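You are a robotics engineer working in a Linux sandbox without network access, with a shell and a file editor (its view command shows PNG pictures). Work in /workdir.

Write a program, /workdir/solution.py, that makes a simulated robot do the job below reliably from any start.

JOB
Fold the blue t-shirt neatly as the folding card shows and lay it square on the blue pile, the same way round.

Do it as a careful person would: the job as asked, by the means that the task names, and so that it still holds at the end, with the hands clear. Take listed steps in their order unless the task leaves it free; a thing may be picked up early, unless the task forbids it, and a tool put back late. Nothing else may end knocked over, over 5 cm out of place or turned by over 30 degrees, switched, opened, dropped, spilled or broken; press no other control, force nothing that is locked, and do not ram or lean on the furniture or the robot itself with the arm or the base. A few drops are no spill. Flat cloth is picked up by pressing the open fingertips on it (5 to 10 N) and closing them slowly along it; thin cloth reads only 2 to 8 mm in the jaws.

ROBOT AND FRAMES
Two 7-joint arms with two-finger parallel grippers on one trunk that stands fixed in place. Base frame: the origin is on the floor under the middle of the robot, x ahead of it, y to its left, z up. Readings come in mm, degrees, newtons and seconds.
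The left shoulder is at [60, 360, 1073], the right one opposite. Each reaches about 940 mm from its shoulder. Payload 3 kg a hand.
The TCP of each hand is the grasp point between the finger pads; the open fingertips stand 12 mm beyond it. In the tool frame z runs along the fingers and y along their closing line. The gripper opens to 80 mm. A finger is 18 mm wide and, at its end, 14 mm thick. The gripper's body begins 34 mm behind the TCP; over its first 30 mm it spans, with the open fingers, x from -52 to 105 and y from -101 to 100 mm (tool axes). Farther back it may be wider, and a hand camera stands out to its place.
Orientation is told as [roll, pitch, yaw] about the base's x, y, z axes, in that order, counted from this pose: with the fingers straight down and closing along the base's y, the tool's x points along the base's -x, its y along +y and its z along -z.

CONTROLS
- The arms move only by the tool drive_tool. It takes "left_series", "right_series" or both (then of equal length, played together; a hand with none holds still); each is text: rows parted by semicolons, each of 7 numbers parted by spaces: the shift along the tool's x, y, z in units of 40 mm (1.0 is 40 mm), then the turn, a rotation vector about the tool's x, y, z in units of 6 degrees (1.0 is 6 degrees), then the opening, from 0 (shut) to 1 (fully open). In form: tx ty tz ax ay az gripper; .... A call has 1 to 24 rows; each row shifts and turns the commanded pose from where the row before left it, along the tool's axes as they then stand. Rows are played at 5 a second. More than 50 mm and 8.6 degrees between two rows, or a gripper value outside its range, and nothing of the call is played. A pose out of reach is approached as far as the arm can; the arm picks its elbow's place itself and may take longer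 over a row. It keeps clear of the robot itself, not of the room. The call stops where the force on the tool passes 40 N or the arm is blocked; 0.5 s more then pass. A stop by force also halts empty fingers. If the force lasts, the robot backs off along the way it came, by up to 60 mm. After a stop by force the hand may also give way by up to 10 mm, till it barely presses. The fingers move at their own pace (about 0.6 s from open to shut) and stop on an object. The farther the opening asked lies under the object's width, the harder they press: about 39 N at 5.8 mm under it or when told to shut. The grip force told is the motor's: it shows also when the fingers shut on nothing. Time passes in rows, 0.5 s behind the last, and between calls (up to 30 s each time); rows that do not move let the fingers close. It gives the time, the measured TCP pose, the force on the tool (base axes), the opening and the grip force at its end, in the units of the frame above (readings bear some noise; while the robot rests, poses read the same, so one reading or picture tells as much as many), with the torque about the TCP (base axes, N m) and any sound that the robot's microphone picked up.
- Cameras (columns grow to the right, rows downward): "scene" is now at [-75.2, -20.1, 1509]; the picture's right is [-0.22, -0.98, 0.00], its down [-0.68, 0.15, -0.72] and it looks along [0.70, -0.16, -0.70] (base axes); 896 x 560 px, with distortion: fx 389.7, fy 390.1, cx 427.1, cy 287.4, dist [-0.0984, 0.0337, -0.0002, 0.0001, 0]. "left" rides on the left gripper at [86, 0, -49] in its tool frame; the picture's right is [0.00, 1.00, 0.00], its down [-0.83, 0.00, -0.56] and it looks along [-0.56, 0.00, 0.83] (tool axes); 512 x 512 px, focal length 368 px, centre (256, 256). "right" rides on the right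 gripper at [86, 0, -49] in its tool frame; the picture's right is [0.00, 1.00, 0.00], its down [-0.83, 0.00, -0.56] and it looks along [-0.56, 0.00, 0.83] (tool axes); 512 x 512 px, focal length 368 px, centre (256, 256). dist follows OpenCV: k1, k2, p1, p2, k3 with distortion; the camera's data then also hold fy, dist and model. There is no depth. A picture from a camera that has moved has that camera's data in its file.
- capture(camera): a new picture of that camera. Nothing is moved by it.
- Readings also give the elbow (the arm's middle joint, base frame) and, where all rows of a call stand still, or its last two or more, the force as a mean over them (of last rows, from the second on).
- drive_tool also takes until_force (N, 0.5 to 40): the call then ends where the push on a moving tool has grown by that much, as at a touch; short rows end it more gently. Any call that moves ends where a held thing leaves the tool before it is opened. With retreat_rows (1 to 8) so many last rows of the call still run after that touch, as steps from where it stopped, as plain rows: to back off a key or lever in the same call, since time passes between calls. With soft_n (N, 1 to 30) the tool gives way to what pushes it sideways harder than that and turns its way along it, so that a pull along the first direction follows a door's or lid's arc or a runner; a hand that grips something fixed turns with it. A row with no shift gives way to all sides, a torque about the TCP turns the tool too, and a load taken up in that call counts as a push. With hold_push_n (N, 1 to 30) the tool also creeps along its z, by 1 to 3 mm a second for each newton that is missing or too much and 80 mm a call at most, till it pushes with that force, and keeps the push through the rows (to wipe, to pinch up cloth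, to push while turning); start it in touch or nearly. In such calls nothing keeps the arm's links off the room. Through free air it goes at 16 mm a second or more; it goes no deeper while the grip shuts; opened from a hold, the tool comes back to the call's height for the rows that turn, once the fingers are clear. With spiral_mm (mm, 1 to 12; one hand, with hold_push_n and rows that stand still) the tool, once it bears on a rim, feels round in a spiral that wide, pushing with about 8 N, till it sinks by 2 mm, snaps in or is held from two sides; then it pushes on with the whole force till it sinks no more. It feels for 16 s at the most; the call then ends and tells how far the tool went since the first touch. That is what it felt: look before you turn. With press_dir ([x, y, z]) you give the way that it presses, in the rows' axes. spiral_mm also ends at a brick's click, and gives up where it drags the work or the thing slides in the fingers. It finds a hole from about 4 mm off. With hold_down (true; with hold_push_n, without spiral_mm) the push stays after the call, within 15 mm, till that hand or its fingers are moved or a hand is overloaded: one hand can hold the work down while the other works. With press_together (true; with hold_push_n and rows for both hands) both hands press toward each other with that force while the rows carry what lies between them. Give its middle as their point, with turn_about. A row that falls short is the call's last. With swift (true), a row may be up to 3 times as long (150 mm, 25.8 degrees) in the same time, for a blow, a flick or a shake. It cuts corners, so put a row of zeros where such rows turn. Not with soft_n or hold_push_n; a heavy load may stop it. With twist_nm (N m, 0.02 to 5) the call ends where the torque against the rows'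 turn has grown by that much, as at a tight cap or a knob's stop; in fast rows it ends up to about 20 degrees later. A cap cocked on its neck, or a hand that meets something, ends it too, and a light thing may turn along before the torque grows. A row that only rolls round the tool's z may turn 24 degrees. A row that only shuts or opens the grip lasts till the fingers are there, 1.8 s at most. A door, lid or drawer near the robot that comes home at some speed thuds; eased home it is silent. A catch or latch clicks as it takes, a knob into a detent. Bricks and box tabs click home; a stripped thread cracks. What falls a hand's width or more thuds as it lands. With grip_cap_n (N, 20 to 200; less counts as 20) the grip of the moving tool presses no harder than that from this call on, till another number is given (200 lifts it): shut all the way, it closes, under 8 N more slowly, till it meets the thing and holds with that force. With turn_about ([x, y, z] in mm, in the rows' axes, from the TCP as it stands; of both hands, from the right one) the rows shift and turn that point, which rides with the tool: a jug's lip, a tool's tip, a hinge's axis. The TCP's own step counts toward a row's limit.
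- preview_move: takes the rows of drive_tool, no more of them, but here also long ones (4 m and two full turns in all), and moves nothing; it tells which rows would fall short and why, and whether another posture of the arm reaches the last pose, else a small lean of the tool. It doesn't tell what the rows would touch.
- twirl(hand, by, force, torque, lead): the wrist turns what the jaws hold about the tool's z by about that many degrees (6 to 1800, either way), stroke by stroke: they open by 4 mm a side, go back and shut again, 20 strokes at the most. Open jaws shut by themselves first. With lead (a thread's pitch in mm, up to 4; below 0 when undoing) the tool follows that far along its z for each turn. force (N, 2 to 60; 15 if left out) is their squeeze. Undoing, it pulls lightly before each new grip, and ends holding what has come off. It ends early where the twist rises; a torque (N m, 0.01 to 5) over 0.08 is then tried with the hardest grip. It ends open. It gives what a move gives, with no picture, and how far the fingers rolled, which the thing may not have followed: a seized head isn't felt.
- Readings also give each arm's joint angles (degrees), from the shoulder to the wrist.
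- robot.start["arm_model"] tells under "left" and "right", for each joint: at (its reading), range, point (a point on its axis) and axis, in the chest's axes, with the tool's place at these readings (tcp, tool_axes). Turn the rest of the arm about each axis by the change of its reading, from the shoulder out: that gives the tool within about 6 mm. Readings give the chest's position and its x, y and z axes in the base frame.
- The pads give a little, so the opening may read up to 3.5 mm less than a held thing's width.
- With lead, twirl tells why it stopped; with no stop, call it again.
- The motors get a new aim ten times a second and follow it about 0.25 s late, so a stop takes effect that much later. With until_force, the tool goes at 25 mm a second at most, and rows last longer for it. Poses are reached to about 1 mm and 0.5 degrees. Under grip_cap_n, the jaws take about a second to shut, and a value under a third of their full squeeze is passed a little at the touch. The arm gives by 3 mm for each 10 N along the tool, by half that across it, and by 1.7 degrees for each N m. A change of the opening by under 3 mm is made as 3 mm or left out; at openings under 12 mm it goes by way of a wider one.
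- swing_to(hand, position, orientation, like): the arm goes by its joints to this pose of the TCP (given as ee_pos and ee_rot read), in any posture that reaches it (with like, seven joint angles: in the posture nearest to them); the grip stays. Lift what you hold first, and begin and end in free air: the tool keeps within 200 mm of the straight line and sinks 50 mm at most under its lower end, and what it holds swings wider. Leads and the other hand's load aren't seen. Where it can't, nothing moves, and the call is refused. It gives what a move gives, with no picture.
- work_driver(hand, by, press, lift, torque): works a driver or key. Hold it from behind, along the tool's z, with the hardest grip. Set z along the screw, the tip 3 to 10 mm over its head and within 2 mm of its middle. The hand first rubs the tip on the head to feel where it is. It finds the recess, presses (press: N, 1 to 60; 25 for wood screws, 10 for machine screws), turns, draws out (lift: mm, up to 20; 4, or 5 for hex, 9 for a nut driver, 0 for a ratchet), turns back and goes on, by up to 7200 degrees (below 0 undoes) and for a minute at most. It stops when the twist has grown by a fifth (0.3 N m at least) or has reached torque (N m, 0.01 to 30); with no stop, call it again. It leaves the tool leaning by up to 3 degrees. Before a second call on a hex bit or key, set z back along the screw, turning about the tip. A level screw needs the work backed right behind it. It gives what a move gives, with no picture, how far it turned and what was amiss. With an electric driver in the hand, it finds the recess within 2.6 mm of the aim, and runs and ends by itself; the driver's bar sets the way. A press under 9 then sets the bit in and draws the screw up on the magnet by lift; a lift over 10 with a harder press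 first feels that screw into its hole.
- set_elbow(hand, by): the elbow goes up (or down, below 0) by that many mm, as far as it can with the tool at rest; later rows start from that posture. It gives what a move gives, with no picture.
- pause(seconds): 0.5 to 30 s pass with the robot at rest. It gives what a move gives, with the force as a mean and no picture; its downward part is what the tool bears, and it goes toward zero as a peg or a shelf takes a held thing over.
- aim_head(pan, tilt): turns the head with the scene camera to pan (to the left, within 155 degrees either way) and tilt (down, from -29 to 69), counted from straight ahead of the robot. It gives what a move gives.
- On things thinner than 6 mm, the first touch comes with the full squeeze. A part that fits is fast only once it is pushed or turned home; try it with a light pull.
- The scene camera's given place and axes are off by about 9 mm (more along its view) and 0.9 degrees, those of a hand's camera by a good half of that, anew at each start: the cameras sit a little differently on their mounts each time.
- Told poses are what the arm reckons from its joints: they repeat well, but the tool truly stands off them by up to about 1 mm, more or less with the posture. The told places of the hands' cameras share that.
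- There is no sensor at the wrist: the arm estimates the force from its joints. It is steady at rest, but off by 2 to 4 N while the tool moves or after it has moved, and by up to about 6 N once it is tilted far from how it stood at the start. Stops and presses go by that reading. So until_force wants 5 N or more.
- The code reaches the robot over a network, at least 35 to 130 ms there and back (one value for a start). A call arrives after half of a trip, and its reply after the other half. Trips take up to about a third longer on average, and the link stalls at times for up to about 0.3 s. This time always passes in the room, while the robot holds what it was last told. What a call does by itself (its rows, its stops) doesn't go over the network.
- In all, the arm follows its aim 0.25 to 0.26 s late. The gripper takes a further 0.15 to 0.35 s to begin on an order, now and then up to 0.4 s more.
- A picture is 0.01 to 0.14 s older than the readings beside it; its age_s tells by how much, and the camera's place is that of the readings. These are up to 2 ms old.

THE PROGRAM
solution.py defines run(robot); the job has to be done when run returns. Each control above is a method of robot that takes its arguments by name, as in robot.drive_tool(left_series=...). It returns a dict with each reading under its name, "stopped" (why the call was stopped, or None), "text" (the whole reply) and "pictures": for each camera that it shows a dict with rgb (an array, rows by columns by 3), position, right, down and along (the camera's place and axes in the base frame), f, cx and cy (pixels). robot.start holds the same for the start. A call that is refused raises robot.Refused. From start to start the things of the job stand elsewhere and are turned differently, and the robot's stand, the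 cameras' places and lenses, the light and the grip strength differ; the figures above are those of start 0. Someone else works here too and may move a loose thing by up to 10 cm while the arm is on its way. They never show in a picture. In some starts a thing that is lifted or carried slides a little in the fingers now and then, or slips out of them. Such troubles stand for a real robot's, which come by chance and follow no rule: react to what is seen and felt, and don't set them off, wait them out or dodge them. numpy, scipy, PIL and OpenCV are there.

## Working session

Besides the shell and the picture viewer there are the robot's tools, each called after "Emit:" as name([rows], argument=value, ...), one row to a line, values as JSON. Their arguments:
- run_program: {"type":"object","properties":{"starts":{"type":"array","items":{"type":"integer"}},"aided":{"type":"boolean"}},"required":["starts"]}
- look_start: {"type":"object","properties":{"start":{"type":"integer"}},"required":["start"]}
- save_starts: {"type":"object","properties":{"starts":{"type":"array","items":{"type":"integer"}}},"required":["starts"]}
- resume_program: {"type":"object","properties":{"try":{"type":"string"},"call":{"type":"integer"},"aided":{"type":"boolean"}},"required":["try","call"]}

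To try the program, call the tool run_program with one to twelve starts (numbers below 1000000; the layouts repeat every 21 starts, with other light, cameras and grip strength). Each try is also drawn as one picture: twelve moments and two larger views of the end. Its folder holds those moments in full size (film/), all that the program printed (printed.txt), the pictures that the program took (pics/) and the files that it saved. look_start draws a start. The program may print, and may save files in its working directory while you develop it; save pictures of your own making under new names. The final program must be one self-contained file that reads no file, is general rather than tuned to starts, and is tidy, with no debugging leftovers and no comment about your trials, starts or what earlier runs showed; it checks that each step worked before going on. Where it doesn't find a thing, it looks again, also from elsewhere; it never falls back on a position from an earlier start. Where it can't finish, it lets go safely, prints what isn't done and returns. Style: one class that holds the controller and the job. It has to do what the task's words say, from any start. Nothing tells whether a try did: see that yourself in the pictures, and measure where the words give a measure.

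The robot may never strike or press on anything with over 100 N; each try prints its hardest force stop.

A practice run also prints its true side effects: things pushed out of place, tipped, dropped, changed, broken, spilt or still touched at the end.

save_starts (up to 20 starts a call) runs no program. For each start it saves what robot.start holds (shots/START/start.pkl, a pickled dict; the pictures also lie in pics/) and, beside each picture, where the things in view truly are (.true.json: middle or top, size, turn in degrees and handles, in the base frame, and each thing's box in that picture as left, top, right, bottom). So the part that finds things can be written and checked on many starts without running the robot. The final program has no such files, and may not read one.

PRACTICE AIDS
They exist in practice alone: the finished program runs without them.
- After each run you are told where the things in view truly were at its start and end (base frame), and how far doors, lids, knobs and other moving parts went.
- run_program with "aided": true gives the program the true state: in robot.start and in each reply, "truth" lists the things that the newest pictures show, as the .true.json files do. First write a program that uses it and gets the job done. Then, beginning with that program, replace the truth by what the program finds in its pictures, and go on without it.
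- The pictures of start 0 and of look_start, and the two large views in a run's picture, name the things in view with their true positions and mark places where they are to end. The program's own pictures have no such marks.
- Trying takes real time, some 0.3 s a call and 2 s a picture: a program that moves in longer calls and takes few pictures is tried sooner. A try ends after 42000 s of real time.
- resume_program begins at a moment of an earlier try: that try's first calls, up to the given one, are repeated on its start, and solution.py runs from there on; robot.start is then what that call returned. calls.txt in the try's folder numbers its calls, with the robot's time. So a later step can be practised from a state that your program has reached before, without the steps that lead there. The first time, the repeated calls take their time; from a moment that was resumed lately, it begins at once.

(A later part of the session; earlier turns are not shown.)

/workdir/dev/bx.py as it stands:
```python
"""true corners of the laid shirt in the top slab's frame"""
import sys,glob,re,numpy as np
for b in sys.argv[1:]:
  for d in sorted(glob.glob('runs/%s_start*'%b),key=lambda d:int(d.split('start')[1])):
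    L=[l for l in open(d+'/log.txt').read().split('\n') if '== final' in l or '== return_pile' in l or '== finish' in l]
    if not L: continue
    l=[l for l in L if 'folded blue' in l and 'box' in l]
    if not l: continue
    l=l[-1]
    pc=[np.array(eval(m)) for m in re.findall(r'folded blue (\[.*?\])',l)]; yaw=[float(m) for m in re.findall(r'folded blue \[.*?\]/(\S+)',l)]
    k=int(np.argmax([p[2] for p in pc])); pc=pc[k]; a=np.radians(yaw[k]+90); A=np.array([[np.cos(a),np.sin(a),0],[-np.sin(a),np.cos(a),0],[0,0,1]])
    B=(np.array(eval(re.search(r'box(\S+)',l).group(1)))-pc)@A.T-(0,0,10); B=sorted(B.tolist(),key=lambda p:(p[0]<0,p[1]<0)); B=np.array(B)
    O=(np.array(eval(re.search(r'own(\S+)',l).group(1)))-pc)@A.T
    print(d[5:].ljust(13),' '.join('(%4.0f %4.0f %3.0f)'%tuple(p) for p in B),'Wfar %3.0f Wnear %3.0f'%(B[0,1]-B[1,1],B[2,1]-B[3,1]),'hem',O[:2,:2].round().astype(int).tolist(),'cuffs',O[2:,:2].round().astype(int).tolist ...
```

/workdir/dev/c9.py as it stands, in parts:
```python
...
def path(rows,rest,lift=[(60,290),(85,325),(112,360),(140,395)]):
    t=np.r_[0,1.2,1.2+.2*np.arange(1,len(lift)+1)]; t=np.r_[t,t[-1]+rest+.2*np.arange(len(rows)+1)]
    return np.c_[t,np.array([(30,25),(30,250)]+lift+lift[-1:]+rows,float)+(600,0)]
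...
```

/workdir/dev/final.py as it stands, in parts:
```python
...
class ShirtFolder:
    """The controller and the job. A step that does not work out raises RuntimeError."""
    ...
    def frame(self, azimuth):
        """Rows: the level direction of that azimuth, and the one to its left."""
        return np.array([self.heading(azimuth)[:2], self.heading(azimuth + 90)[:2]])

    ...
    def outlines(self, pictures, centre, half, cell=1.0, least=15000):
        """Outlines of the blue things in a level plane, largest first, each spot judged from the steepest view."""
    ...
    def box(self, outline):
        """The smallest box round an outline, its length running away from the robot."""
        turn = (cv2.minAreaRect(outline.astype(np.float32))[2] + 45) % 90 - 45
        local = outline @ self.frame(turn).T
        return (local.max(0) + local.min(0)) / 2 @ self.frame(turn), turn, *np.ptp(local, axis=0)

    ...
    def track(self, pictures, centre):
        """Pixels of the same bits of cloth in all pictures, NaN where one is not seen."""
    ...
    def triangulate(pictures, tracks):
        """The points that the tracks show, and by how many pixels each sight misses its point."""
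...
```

View /workdir/pics/f.jpg

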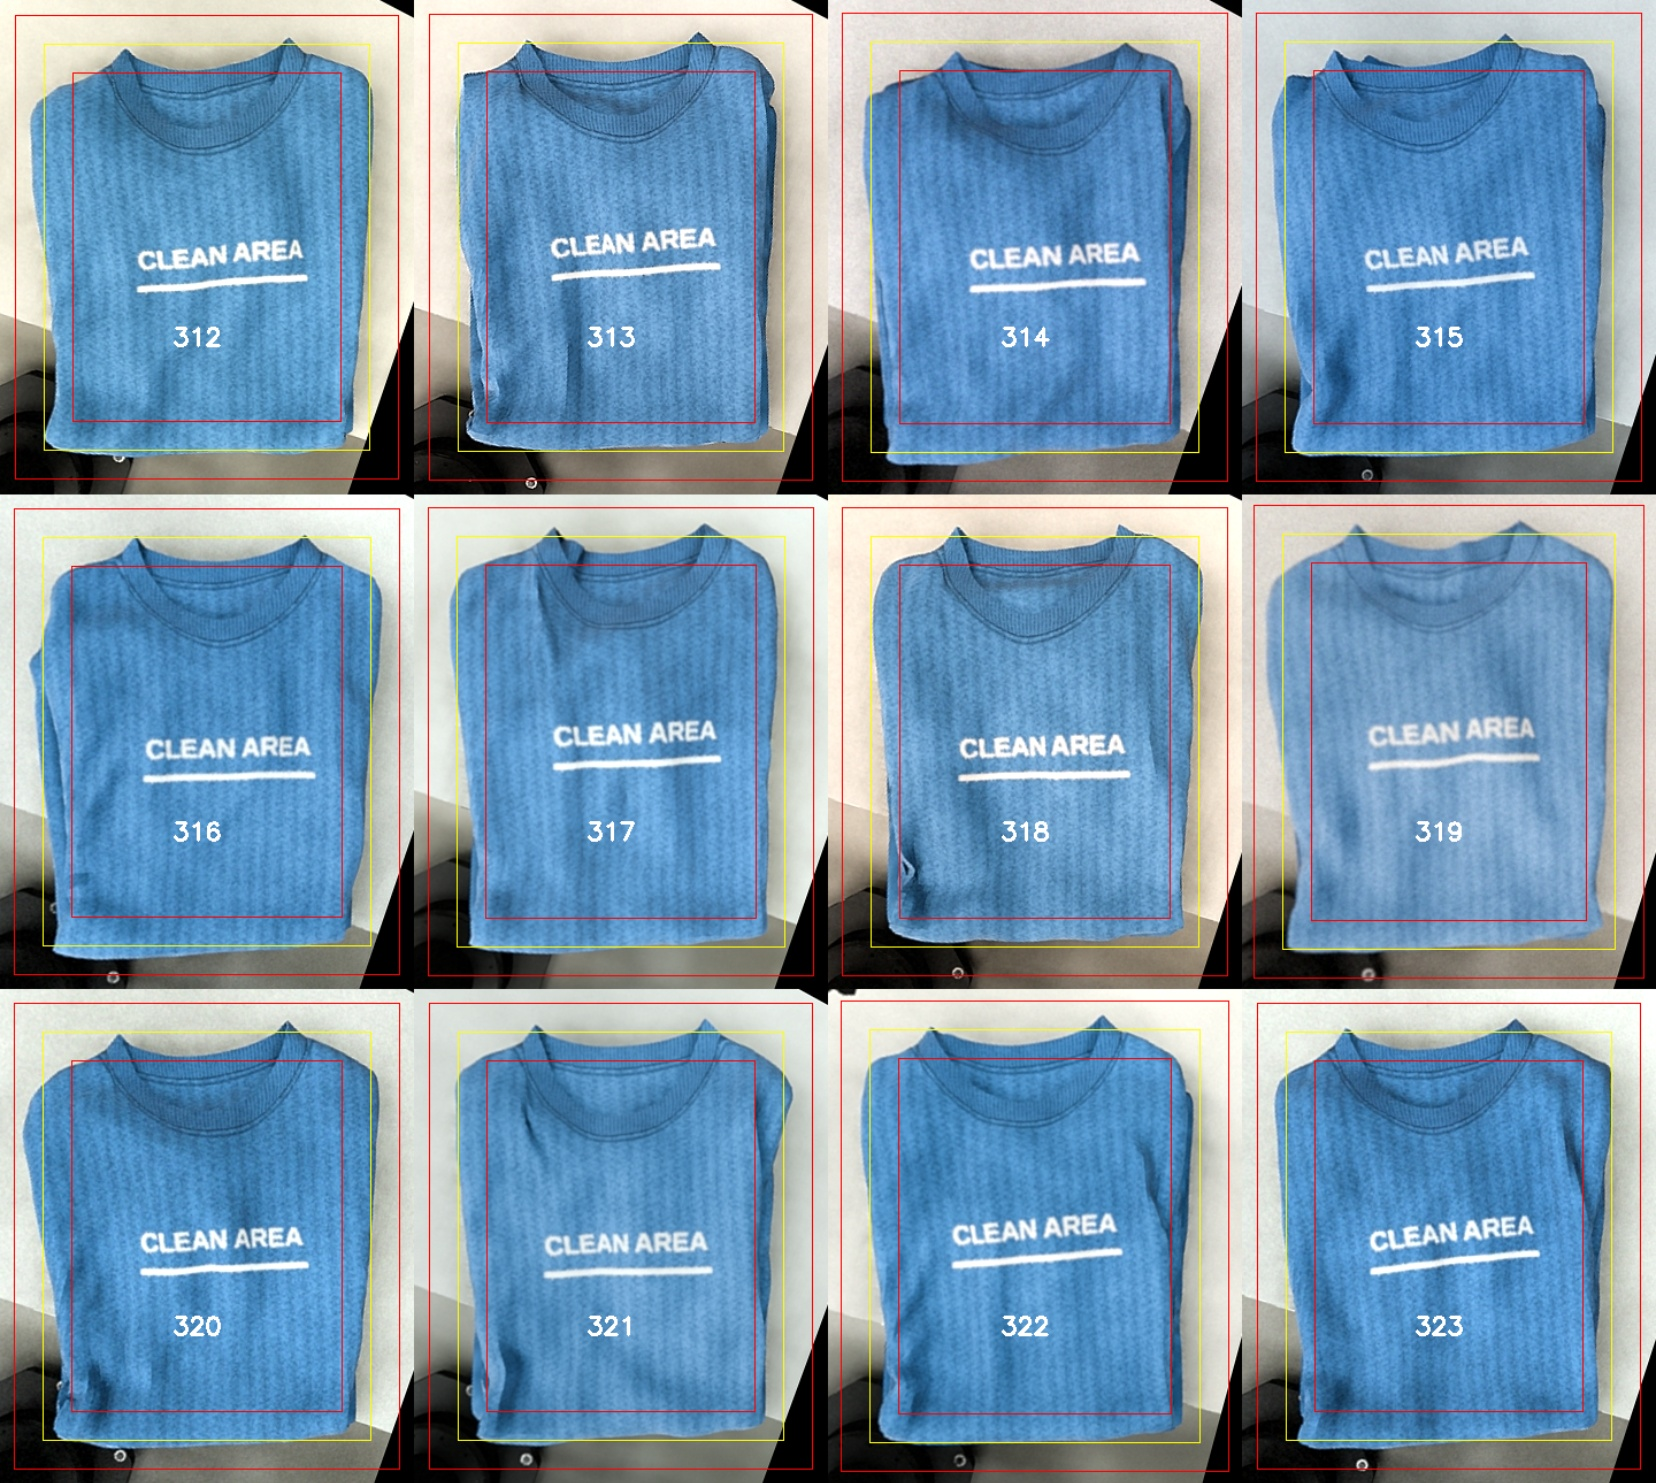

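```bash
cd /workdir
python dev/bx.py 041 037 | cut -c1-120; python - <<'EOF'
import sys; sys.path.insert(0,'/workdir/dev')
import glob,pickle,cv2,numpy as np,re,final as S
s=S.ShirtFolder.__new__(S.ShirtFolder)
def load(f):
    p=pickle.load(open(f[:-4]+'.cam','rb')); p['rgb']=cv2.imread(f)[...,::-1]; p['free']=np.unpackbits(p['free']).reshape(p['rgb'].shape[:2]); return p
for b in ('041','037'):
  for d in sorted(glob.glob('/workdir/runs/%s_start*'%b),key=lambda d:int(d.split('start')[1])):
    fs=sorted(glob.glob(d+'/v/*_findpile_right.jpg'))
    l=[l for l in open(d+'/log.txt') if '== find_pile' in l and 'box' in l]
    if len(fs)<2 or not l: continue
    P=[load(fs[-1]),load(fs[-2])]; c=np.array([*(P[0]['position']+(15,20,0))[:2],780.]); c[2]=np.median(s.triangulate(P,s.track(P,c))[0][:,2])
    o=s.outlines(P[:1],c,(270,220),least=50000)[0]; mid,turn,L,W=s.box(o)
    B=np.array(eval(re.search(r'box(\S+)',l[0]).group(1)),float); e=P[0]['position']
    V=e+(B-e)*((e[2]-c[2])/(e[2]-B[:,2]))[:,None]
    dist=[cv2.pointPolygonTest(o.astype(np.float32),tuple(map(float,v[:2])),True) for v in V]
    q=(B[:,:2]-mid)@s.frame(turn).T; k=np.lexsort((q[:,1]<0,q[:,0]<0))
    print(d[-12:],'face %.0f visual %3.0fx%3.0f'%(c[2],L,W),'true corners',q[k].round().astype(int).tolist(),'z',B[k,2].astype(int),'inside outline by',np.round(dist,0)[k])
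EOF
```

```text
041_start108  ( 143  147   7) ( 158 -126   4) (-171  122  11) (-166 -125  23) Wfar 272 Wnear 247 hem [[123, 51], [129, -
041_start109  ( 131  157  -4) ( 137 -148  -3) (-177  134  19) (-175 -116   8) Wfar 306 Wnear 250 hem [[129, 89], [125, -
041_start110  ( 133  142  11) ( 145  -97  28) (-189  132  10) (-173 -122  20) Wfar 240 Wnear 254 hem [[85, 51], [111, -3
041_start111  ( 148  134  18) ( 166 -141  16) (-176  133  11) (-167 -138  15) Wfar 274 Wnear 271 hem [[113, 76], [128, -
041_start112  ( 127  146  32) ( 147 -130  10) (-185  124  17) (-169 -124   8) Wfar 275 Wnear 248 hem [[129, 93], [157, -
041_start113  ( 148  141  11) ( 134 -153  -9) (-171  132  13) (-177 -133   6) Wfar 295 Wnear 265 hem [[120, 42], [127, -
041_start114  ( 144  121  15) ( 153 -121   1) (-178  144  14) (-174 -125  13) Wfar 242 Wnear 269 hem [[109, 59], [118, -
041_start115  ( 134  141  -1) ( 148 -119   5) (-186  141   7) (-179 -125  12) Wfar 260 Wnear 266 hem [[82, 46], [110, -2
041_start116  ( 139  155  -9) ( 160 -127  10) (-187  129  14) (-170 -130  12) Wfar 283 Wnear 259 hem [[111, 62], [135, -
041_start117  ( 135  159  -7) ( 165 -125   4) (-185  129  16) (-175 -132   7) Wfar 284 Wnear 261 hem [[93, 57], [120, -6
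041_start118  ( 142  155   6) ( 150 -124  13) (-186  121  18) (-174 -122  13) Wfar 279 Wnear 243 hem [[110, 81], [113, -
041_start119  ( 138  144  23) ( 121 -127  17) (-177  134  20) (-172 -129  20) Wfar 271 Wnear 263 hem [[120, 74], [103, -
037_start96   ( 133  160  -5) ( 158 -116   3) (-180  138  19) (-177 -129  14) Wfar 276 Wnear 267 hem [[104, 84], [120, -
037_start97   ( 152  140  16) ( 152 -157 -10) (-170  132  15) (-168 -131  12) Wfar 297 Wnear 263 hem [[126, 86], [125, -
037_start98   ( 131  156  -3) ( 149 -148   2) (-185  126  18) (-171 -130  18) Wfar 304 Wnear 256 hem [[113, 49], [134, -
037_start99   ( 121  158 -13) ( 140 -147   1) (-176  130  18) (-185 -129  11) Wfar 305 Wnear 259 hem [[129, 59], [126, -
037_start100  ( 123  147  -1) ( 143 -153   3) (-211  123   6) (-175 -112  13) Wfar 300 Wnear 235 hem [[78, 88], [135, -6
037_start101  ( 152  148  10) ( 141 -151  -1) (-181  131  17) (-184 -116  16) Wfar 298 Wnear 248 hem [[118, 63], [130, -
037_start102  ( 131  143   1) ( 154 -148   2) (-175  130  15) (-176 -116   7) Wfar 290 Wnear 246 hem [[133, 94], [145, -
037_start103  ( 138  148   7) ( 148 -156   0) (-176  128  21) (-171 -133  14) Wfar 303 Wnear 261 hem [[127, 64], [126, -
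037_start104  ( 159  103   2) ( 134 -163 -14) (-181  146  21) (-180 -120  13) Wfar 265 Wnear 266 hem [[95, 79], [126, -8
037_start105  ( 125  144   0) ( 146 -145   3) (-188  131   8) (-174 -121  17) Wfar 288 Wnear 252 hem [[99, 99], [133, -7
037_start106  (  62  409 -27) (  33  969 -19) (-230  953 -28) (-193  389 -29) Wfar -560 Wnear 564 hem [[-30, 968], [-129
037_start107  ( 149  144  -9) ( 152 -151  -7) (-168  141  14) (-168 -124  17) Wfar 295 Wnear 265 hem [[127, 69], [134, -
041_start108 face 808 visual 353x271 true corners [[148, 141], [156, -132], [-166, 125], [-168, -122]] z [786 783 790 802] inside outline by [-2. -0.  1. -2.]
041_start109 face 802 visual 356x294 true corners [[144, 154], [140, -151], [-165, 142], [-171, -109]] z [775 776 798 787] inside outline by [-2. -0. -1.  2.]
041_start110 face 803 visual 349x274 true corners [[149, 137], [158, -103], [-173, 130], [-160, -124]] z [790 807 789 799] inside outline by [-2. -0. -1. -0.]
041_start111 face 802 visual 363x284 true corners [[141, 138], [164, -136], [-183, 131], [-169, -139]] z [797 795 790 794] inside outline by [-3. -3. -3. -1.]
041_start112 face 799 visual 350x294 true corners [[146, 139], [153, -137], [-166, 133], [-162, -116]] z [811 789 796 787] inside outline by [-3.  0. -1.  2.]
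041_start113 face 799 visual 360x295 true corners [[148, 153], [147, -142], [-170, 129], [-165, -136]] z [790 770 792 785] inside outline by [-5.  5. -5.  2.]
041_start114 face 797 visual 364x271 true corners [[152, 117], [161, -125], [-171, 139], [-166, -130]] z [794 780 793 792] inside outline by [-3. -3. -2. -2.]
041_start115 face 799 visual 372x285 true corners [[148, 127], [149, -133], [-171, 143], [-178, -123]] z [778 784 786 791] inside outline by [ 4. -3.  3. -5.]
041_start116 face 800 visual 360x280 true corners [[152, 147], [161, -136], [-175, 134], [-168, -125]] z [770 789 793 791] inside outline by [-2. -3.  1. -1.]
041_start117 face 802 visual 361x285 true corners [[148, 151], [166, -134], [-173, 134], [-174, -127]] z [772 783 795 786] inside outline by [-1. -2. -4. -2.]
041_start118 face 802 visual 357x283 true corners [[157, 144], [151, -135], [-172, 126], [-172, -117]] z [785 792 797 792] inside outline by [-3. -3. -1. -2.]
041_start119 face 800 visual 351x272 true corners [[152, 139], [135, -132], [-163, 129], [-158, -134]] z [802 796 799 799] inside outline by [-5.  4. -2. -2.]
/037_start96 face 803 visual 362x293 true corners [[141, 152], [166, -124], [-172, 130], [-169, -138]] z [774 782 798 793] inside outline by [-2.  3. -2.  4.]
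/037_start97 face 792 visual 369x299 true corners [[151, 144], [145, -153], [-172, 143], [-174, -121]] z [795 769 794 791] inside outline by [-2. -0. -3. -1.]
/037_start98 face 806 visual 355x292 true corners [[145, 157], [149, -147], [-172, 141], [-170, -115]] z [776 781 797 797] inside outline by [-4. -1.  0. -1.]
/037_start99 face 797 visual 358x294 true corners [[131, 154], [147, -151], [-167, 127], [-177, -132]] z [766 780 797 790] inside outline by [-1. -0. -1. -3.]
037_start100 face 803 visual 367x308 true corners [[153, 138], [154, -163], [-181, 136], [-161, -101]] z [778 782 785 792] inside outline by [-1. -3.  2. -1.]
037_start101 face 802 visual 366x292 true corners [[156, 147], [147, -151], [-177, 129], [-179, -119]] z [789 778 796 795] inside outline by [-3. -3.  1. -0.]
037_start102 face 793 visual 362x297 true corners [[141, 138], [151, -153], [-165, 138], [-177, -107]] z [780 781 794 786] inside outline by [ 0. -4. -0. -1.]
037_start103 face 801 visual 359x293 true corners [[150, 149], [143, -155], [-164, 146], [-174, -115]] z [786 779 800 793] inside outline by [-2. -2. -2. -1.]
037_start104 face 796 visual 370x307 true corners [[163, 110], [140, -155], [-177, 153], [-175, -114]] z [781 765 800 792] inside outline by [-1.  4. -2. -0.]
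037_start105 face 798 visual 354x299 true corners [[145, 136], [154, -153], [-168, 137], [-164, -116]] z [779 782 787 796] inside outline by [ 0. -3.  2. -4.]
037_start106 face 775 visual 351x281 true corners [[73, 412], [54, 972], [-209, 961], [-182, 396]] z [752 760 751 750] inside outline by [-250. -798. -774. -237.]
037_start107 face 802 visual 355x296 true corners [[149, 144], [151, -151], [-169, 141], [-169, -124]] z [770 772 793 796] inside outline by [-2. -0.  0. -1.]
```

```bash
cd /workdir
TAG=findpile python dev/ev.py 041 | cut -c1-150; cp pics/a.jpg pics/g.jpg; TAG=findpile python dev/ev.py 036 | cut -c1-150; cat dev/r20.py; python - <<'EOF'
import cv2,numpy as np
a,b=cv2.imread('/workdir/pics/g.jpg'),cv2.imread('/workdir/pics/a.jpg')
cv2.imwrite('/workdir/pics/f.jpg',cv2.resize(np.vstack([a,b]),None,fx=.75,fy=.75,interpolation=cv2.INTER_AREA))
EOF
python dev/sw.py 041 | cut -c1-160
```

```text
108  1 12 12 255            med 26 p99 55 top 33 up  6 | near -181/-184 neck 167,  2 | left 135/145 right 132/136
109  1 10 10 245            med 22 p99 55 top 33 up 11 | near -188/-191 neck 159, 17 | left 147/153 right 131/148
110  1 12 12 247            med 22 p99 44 top 40 up 18 | near -190/-194 neck 144, -4 | left 138/146 right 135/137
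111  1 12 12 255            med 22 p99 48 top 34 up 12 | near -178/-181 neck 170,  4 | left 141/145 right 142/148
112  1 10 10 245            med 20 p99 55 top 35 up 14 | near -189/-194 neck 150, -6 | left 142/154 right 131/143
113  1 12 12 247            med 20 p99 55 top 30 up 10 | near -188/-191 neck 161, -3 | left 134/141 right 144/159
114  1 12 12 255            med 18 p99 55 top 39 up 22 | near -190/-191 neck 157, 10 | left 138/141 right 129/133
115  1 10 10 245            med 19 p99 36 top 35 up 16 | near -191/-200 neck 162, 12 | left 149/154 right 129/133
116  1 12 12 247            med 19 p99 31 top 31 up 12 | near -190/-191 neck 157, 17 | left 143/150 right 133/136
117  1 12 12 255            med 22 p99 43 top 35 up 13 | near -190/-193 neck 163, -2 | left 138/154 right 135/140
118  1 10 10 245            med 22 p99 37 top 33 up 11 | near -188/-193 neck 162, 15 | left 139/153 right 130/137
119  1 12 12 247            med 22 p99 55 top 42 up 20 | near -192/-192 neck 150, 10 | left 136/144 right 130/133
runs/036_start72 unfinished
runs/036_start73 unfinished
runs/036_start74 unfinished
runs/036_start75 unfinished
runs/036_start76 unfinished
runs/036_start77 unfinished
runs/036_start78 unfinished
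runs/036_start79 unfinished
runs/036_start80 unfinished
runs/036_start81 unfinished
runs/036_start82 unfinished
runs/036_start83 unfinished
class T(Dev):
    def pat(s):
        along,left=s.heading(s.pile[1]),s.heading(s.pile[1]+90); c=np.array([*s.pile[0],s.pile_top]); yaw=s.pile[1]+90
        s.move(right=(s.aim['right'][0]+120*UP,)); s.move(right=(c-100*along+200*UP,s.attitude(yaw),1.0)); s.relax('right')
        for a,l in ((-130,110),(-60,112),(20,116),(-130,-112),(-60,-114),(10,-118),(-130,0)):
            p,axes=s.pose('right',c+a*along+l*left+26*UP,yaw)
            s.move(right=[(p+50*UP,axes),(p+8*UP,),(p,),(p,),(p+50*UP,)],step=100); s.note('patted')
        s.find_pile()
def run(robot):
    s = T(Spy(robot)); k=START%12; s.p['joints']=1; s.shots=()
    tw=[10,15][k//3%2]; s.p.update(extra=[0,8,16][k%3],twist=tw,near_twist=tw)
    s.log(str(s.p))
    s.work(); s.stages('final','pat')
    s.log('edge %s table %s'%(s.edge,s.table))
041
110  1 12 12 247    e510 near  16  11   5   7  13 far 267 263 260 266 270 W 251 252 255 259 257 neckoff  -4 w3.8/3.8 F[-1,-2,1][0,1,-1]
112  1 10 10 245    e508 near  16   5  -1   6  12 far 252 250 253 260 271 W 236 245 254 254 259 neckoff -14 w3.6/4.0 F[0,0,0][-1,3,-2]
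114  1 12 12 255    e509 near  14   7   3   8  16 far 269 267 261 266 271 W 255 260 258 258 255 neckoff -12 w4.0/3.5 F[-2,0,-3][-1,7,4]
115  1 10 10 245    e510 near  16   5  -4   2  16 far 260 253 250 265 280 W 244 248 254 263 264 neckoff   5 w3.9/4.3 F[3,0,3][0,1,1]
116  1 12 12 247    e510 near   4  -1  -2   3  13 far 256 252 258 263 270 W 252 253 260 260 257 neckoff  -8 w5.9/4.0 F[-2,-3,-2][1,1,2]
117  1 12 12 255    e511 near   6  10   8  10  19 far 270 261 261 268 277 W 264 251 253 258 258 neckoff -12 w5.5/3.8 F[0,0,-1][0,4,-2]
108  1 12 12 255    e560 near  26  15  10  10  17 far 260 258 258 262 271 W 234 243 248 252 254 neckoff  -6 w4.2/3.6 F[-1,0,1][0,2,-4]
109  1 10 10 245    e560 near   6   0   2   6  12 far 265 264 259 262 269 W 259 264 258 256 257 neckoff  -3 w3.7/3.3 F[-2,-1,-2][0,1,-2]
111  1 12 12 255    e560 near  28  20  11  12  20 far 290 267 268 276 285 W 262 247 258 264 265 neckoff  13 w4.7/4.3 F[-3,-1,-1][1,3,-2]
113  1 12 12 247    e559 near   6   0   1   3  10 far 266 264 264 265 266 W 260 264 263 262 256 neckoff  -1 w5.5/3.8 F[-1,-2,0][1,2,-4]
118  1 10 10 245    e559 near   3   3   3   7  14 far 260 257 255 261 269 W 257 254 252 254 255 neckoff  -4 w4.0/3.9 F[0,2,-2][-1,0,1]
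119  1 12 12 247    e558 near   6  -2   0   4  12 far 258 258 258 262 269 W 252 260 258 258 257 neckoff  -2 w4.2/4.0 F[-4,2,-1][-3,4,-4]Traceback (most recent call last):
  File "/workdir/dev/ev.py", line 37, in <module>
    cv2.imwrite('pics/%s.jpg'%f,cv2.resize(np.vstack([np.hstack(out[i:i+6]) for i in range(0,len(out),6)]),None,fx=sc,fy=sc,interpolation=cv2.INTER_AREA))
                                           ~~~~~~~~~^^^^^^^^^^^^^^^^^^^^^^^^^^^^^^^^^^^^^^^^^^^^^^^^^^^^^^
    return _nx.concatenate(arrs, 0, dtype=dtype, casting=casting)
           ~~~~~~~~~~~~~~~^^^^^^^^^^^^^^^^^^^^^^^^^^^^^^^^^^^^^^^
ValueError: need at least one array to concatenate
```

View /workdir/pics/f.jpg

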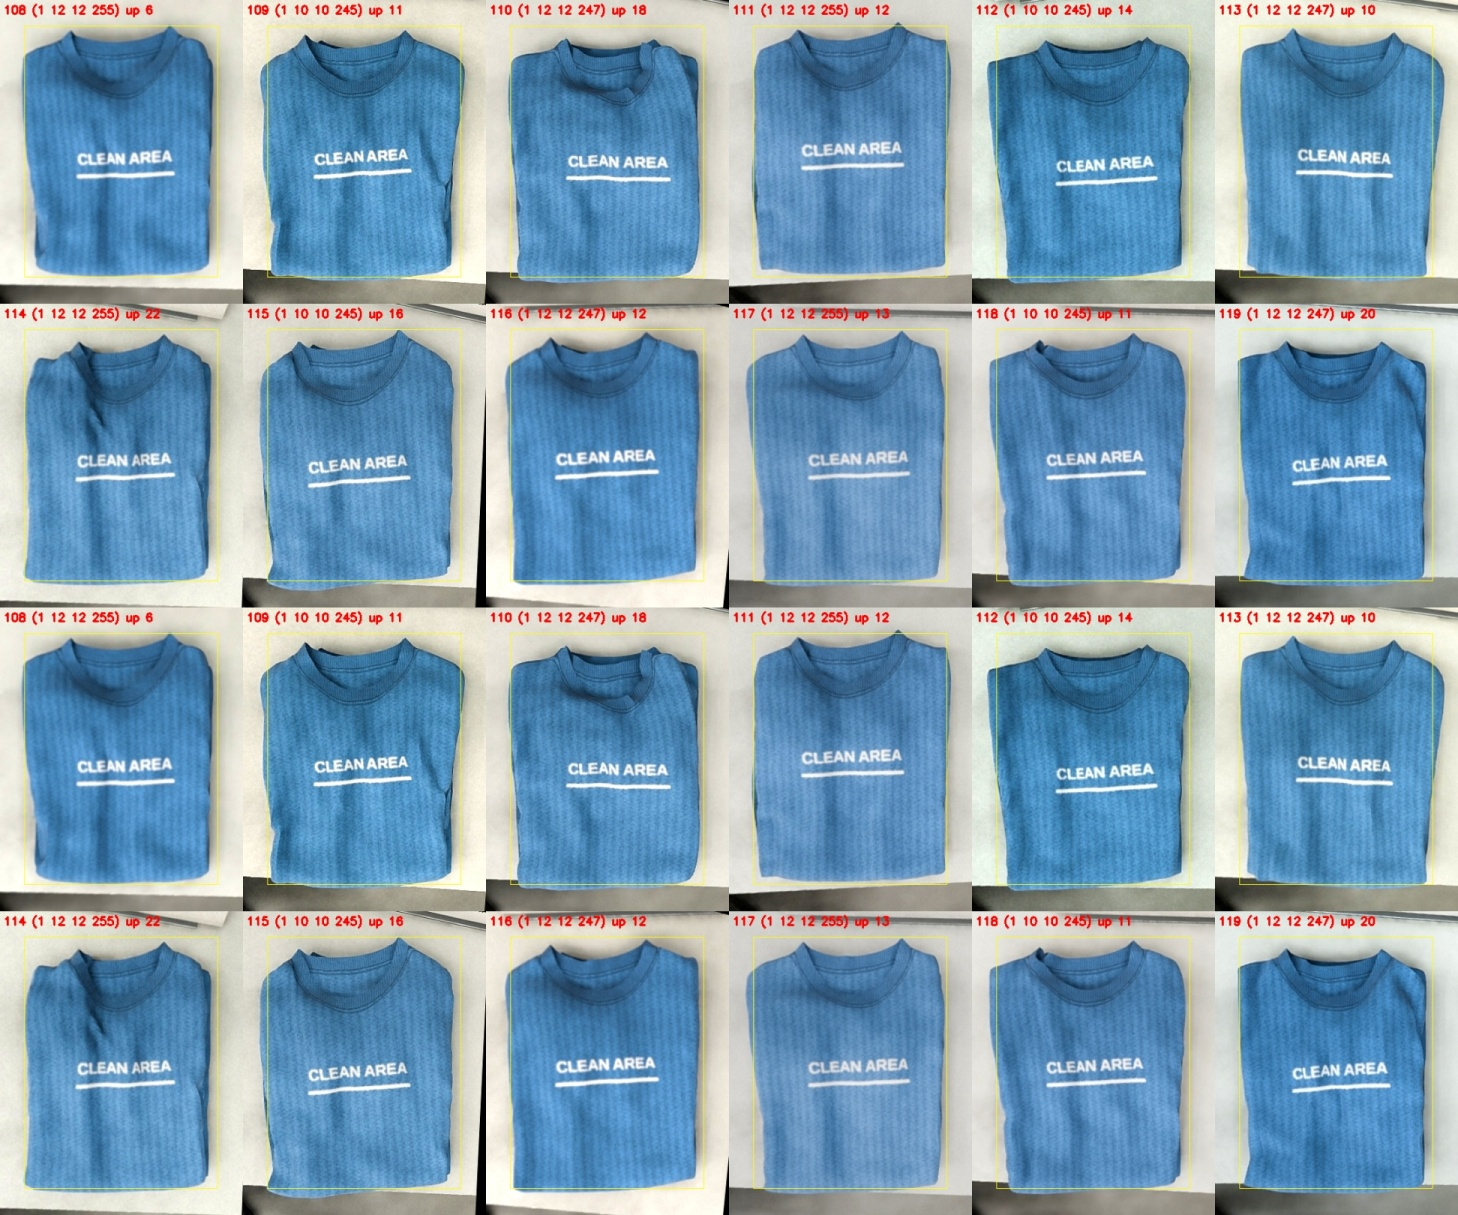

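```bash
cd /workdir && cmp solution.py dev/final.py && wc -l solution.py && ls dev | head -100
```

```text
947 solution.py
band.py
base.py
bx.py
c1.py
c2.py
c3.py
c4.py
c5.py
c9.py
cal.py
chain.py
cmp.py
cmp2.py
e1.py
e2.py
e3.py
e4.py
e5.py
e6.py
ed.py
ends.py
ev.py
ev2.py
fake.py
final.py
final_042.py
final_045.py
fix010.pkl
fp.py
g.py
gw.py
hg.py
hm.py
hook.py
k2.py
k3.py
kin.py
l.sh
lg.py
m.py
mk.sh
nk.py
oc.py
pinches.py
r1.py
r10.py
r11.py
r12.py
r13.py
r14.py
r15.py
r16.py
r17.py
r18.py
r19.py
r2.py
r20.py
r21.py
r22.py
r23.py
r24.py
r25.py
r3.py
r4.py
r5.py
r6.py
r7.py
r8.py
r9.py
s.py
sk.py
sl.py
sol.py
sol_017.py
sol_020.py
sol_025.py
sol_027.py
sol_030.py
sol_031.py
sol_032.py
sol_034.py
sol_036.py
sol_037.py
sol_041.py
sol_042.py
st.py
sw.py
t1.py
t2.py
t3.py
t4.py
t5.py
tl.py
tw.py
v.py
```

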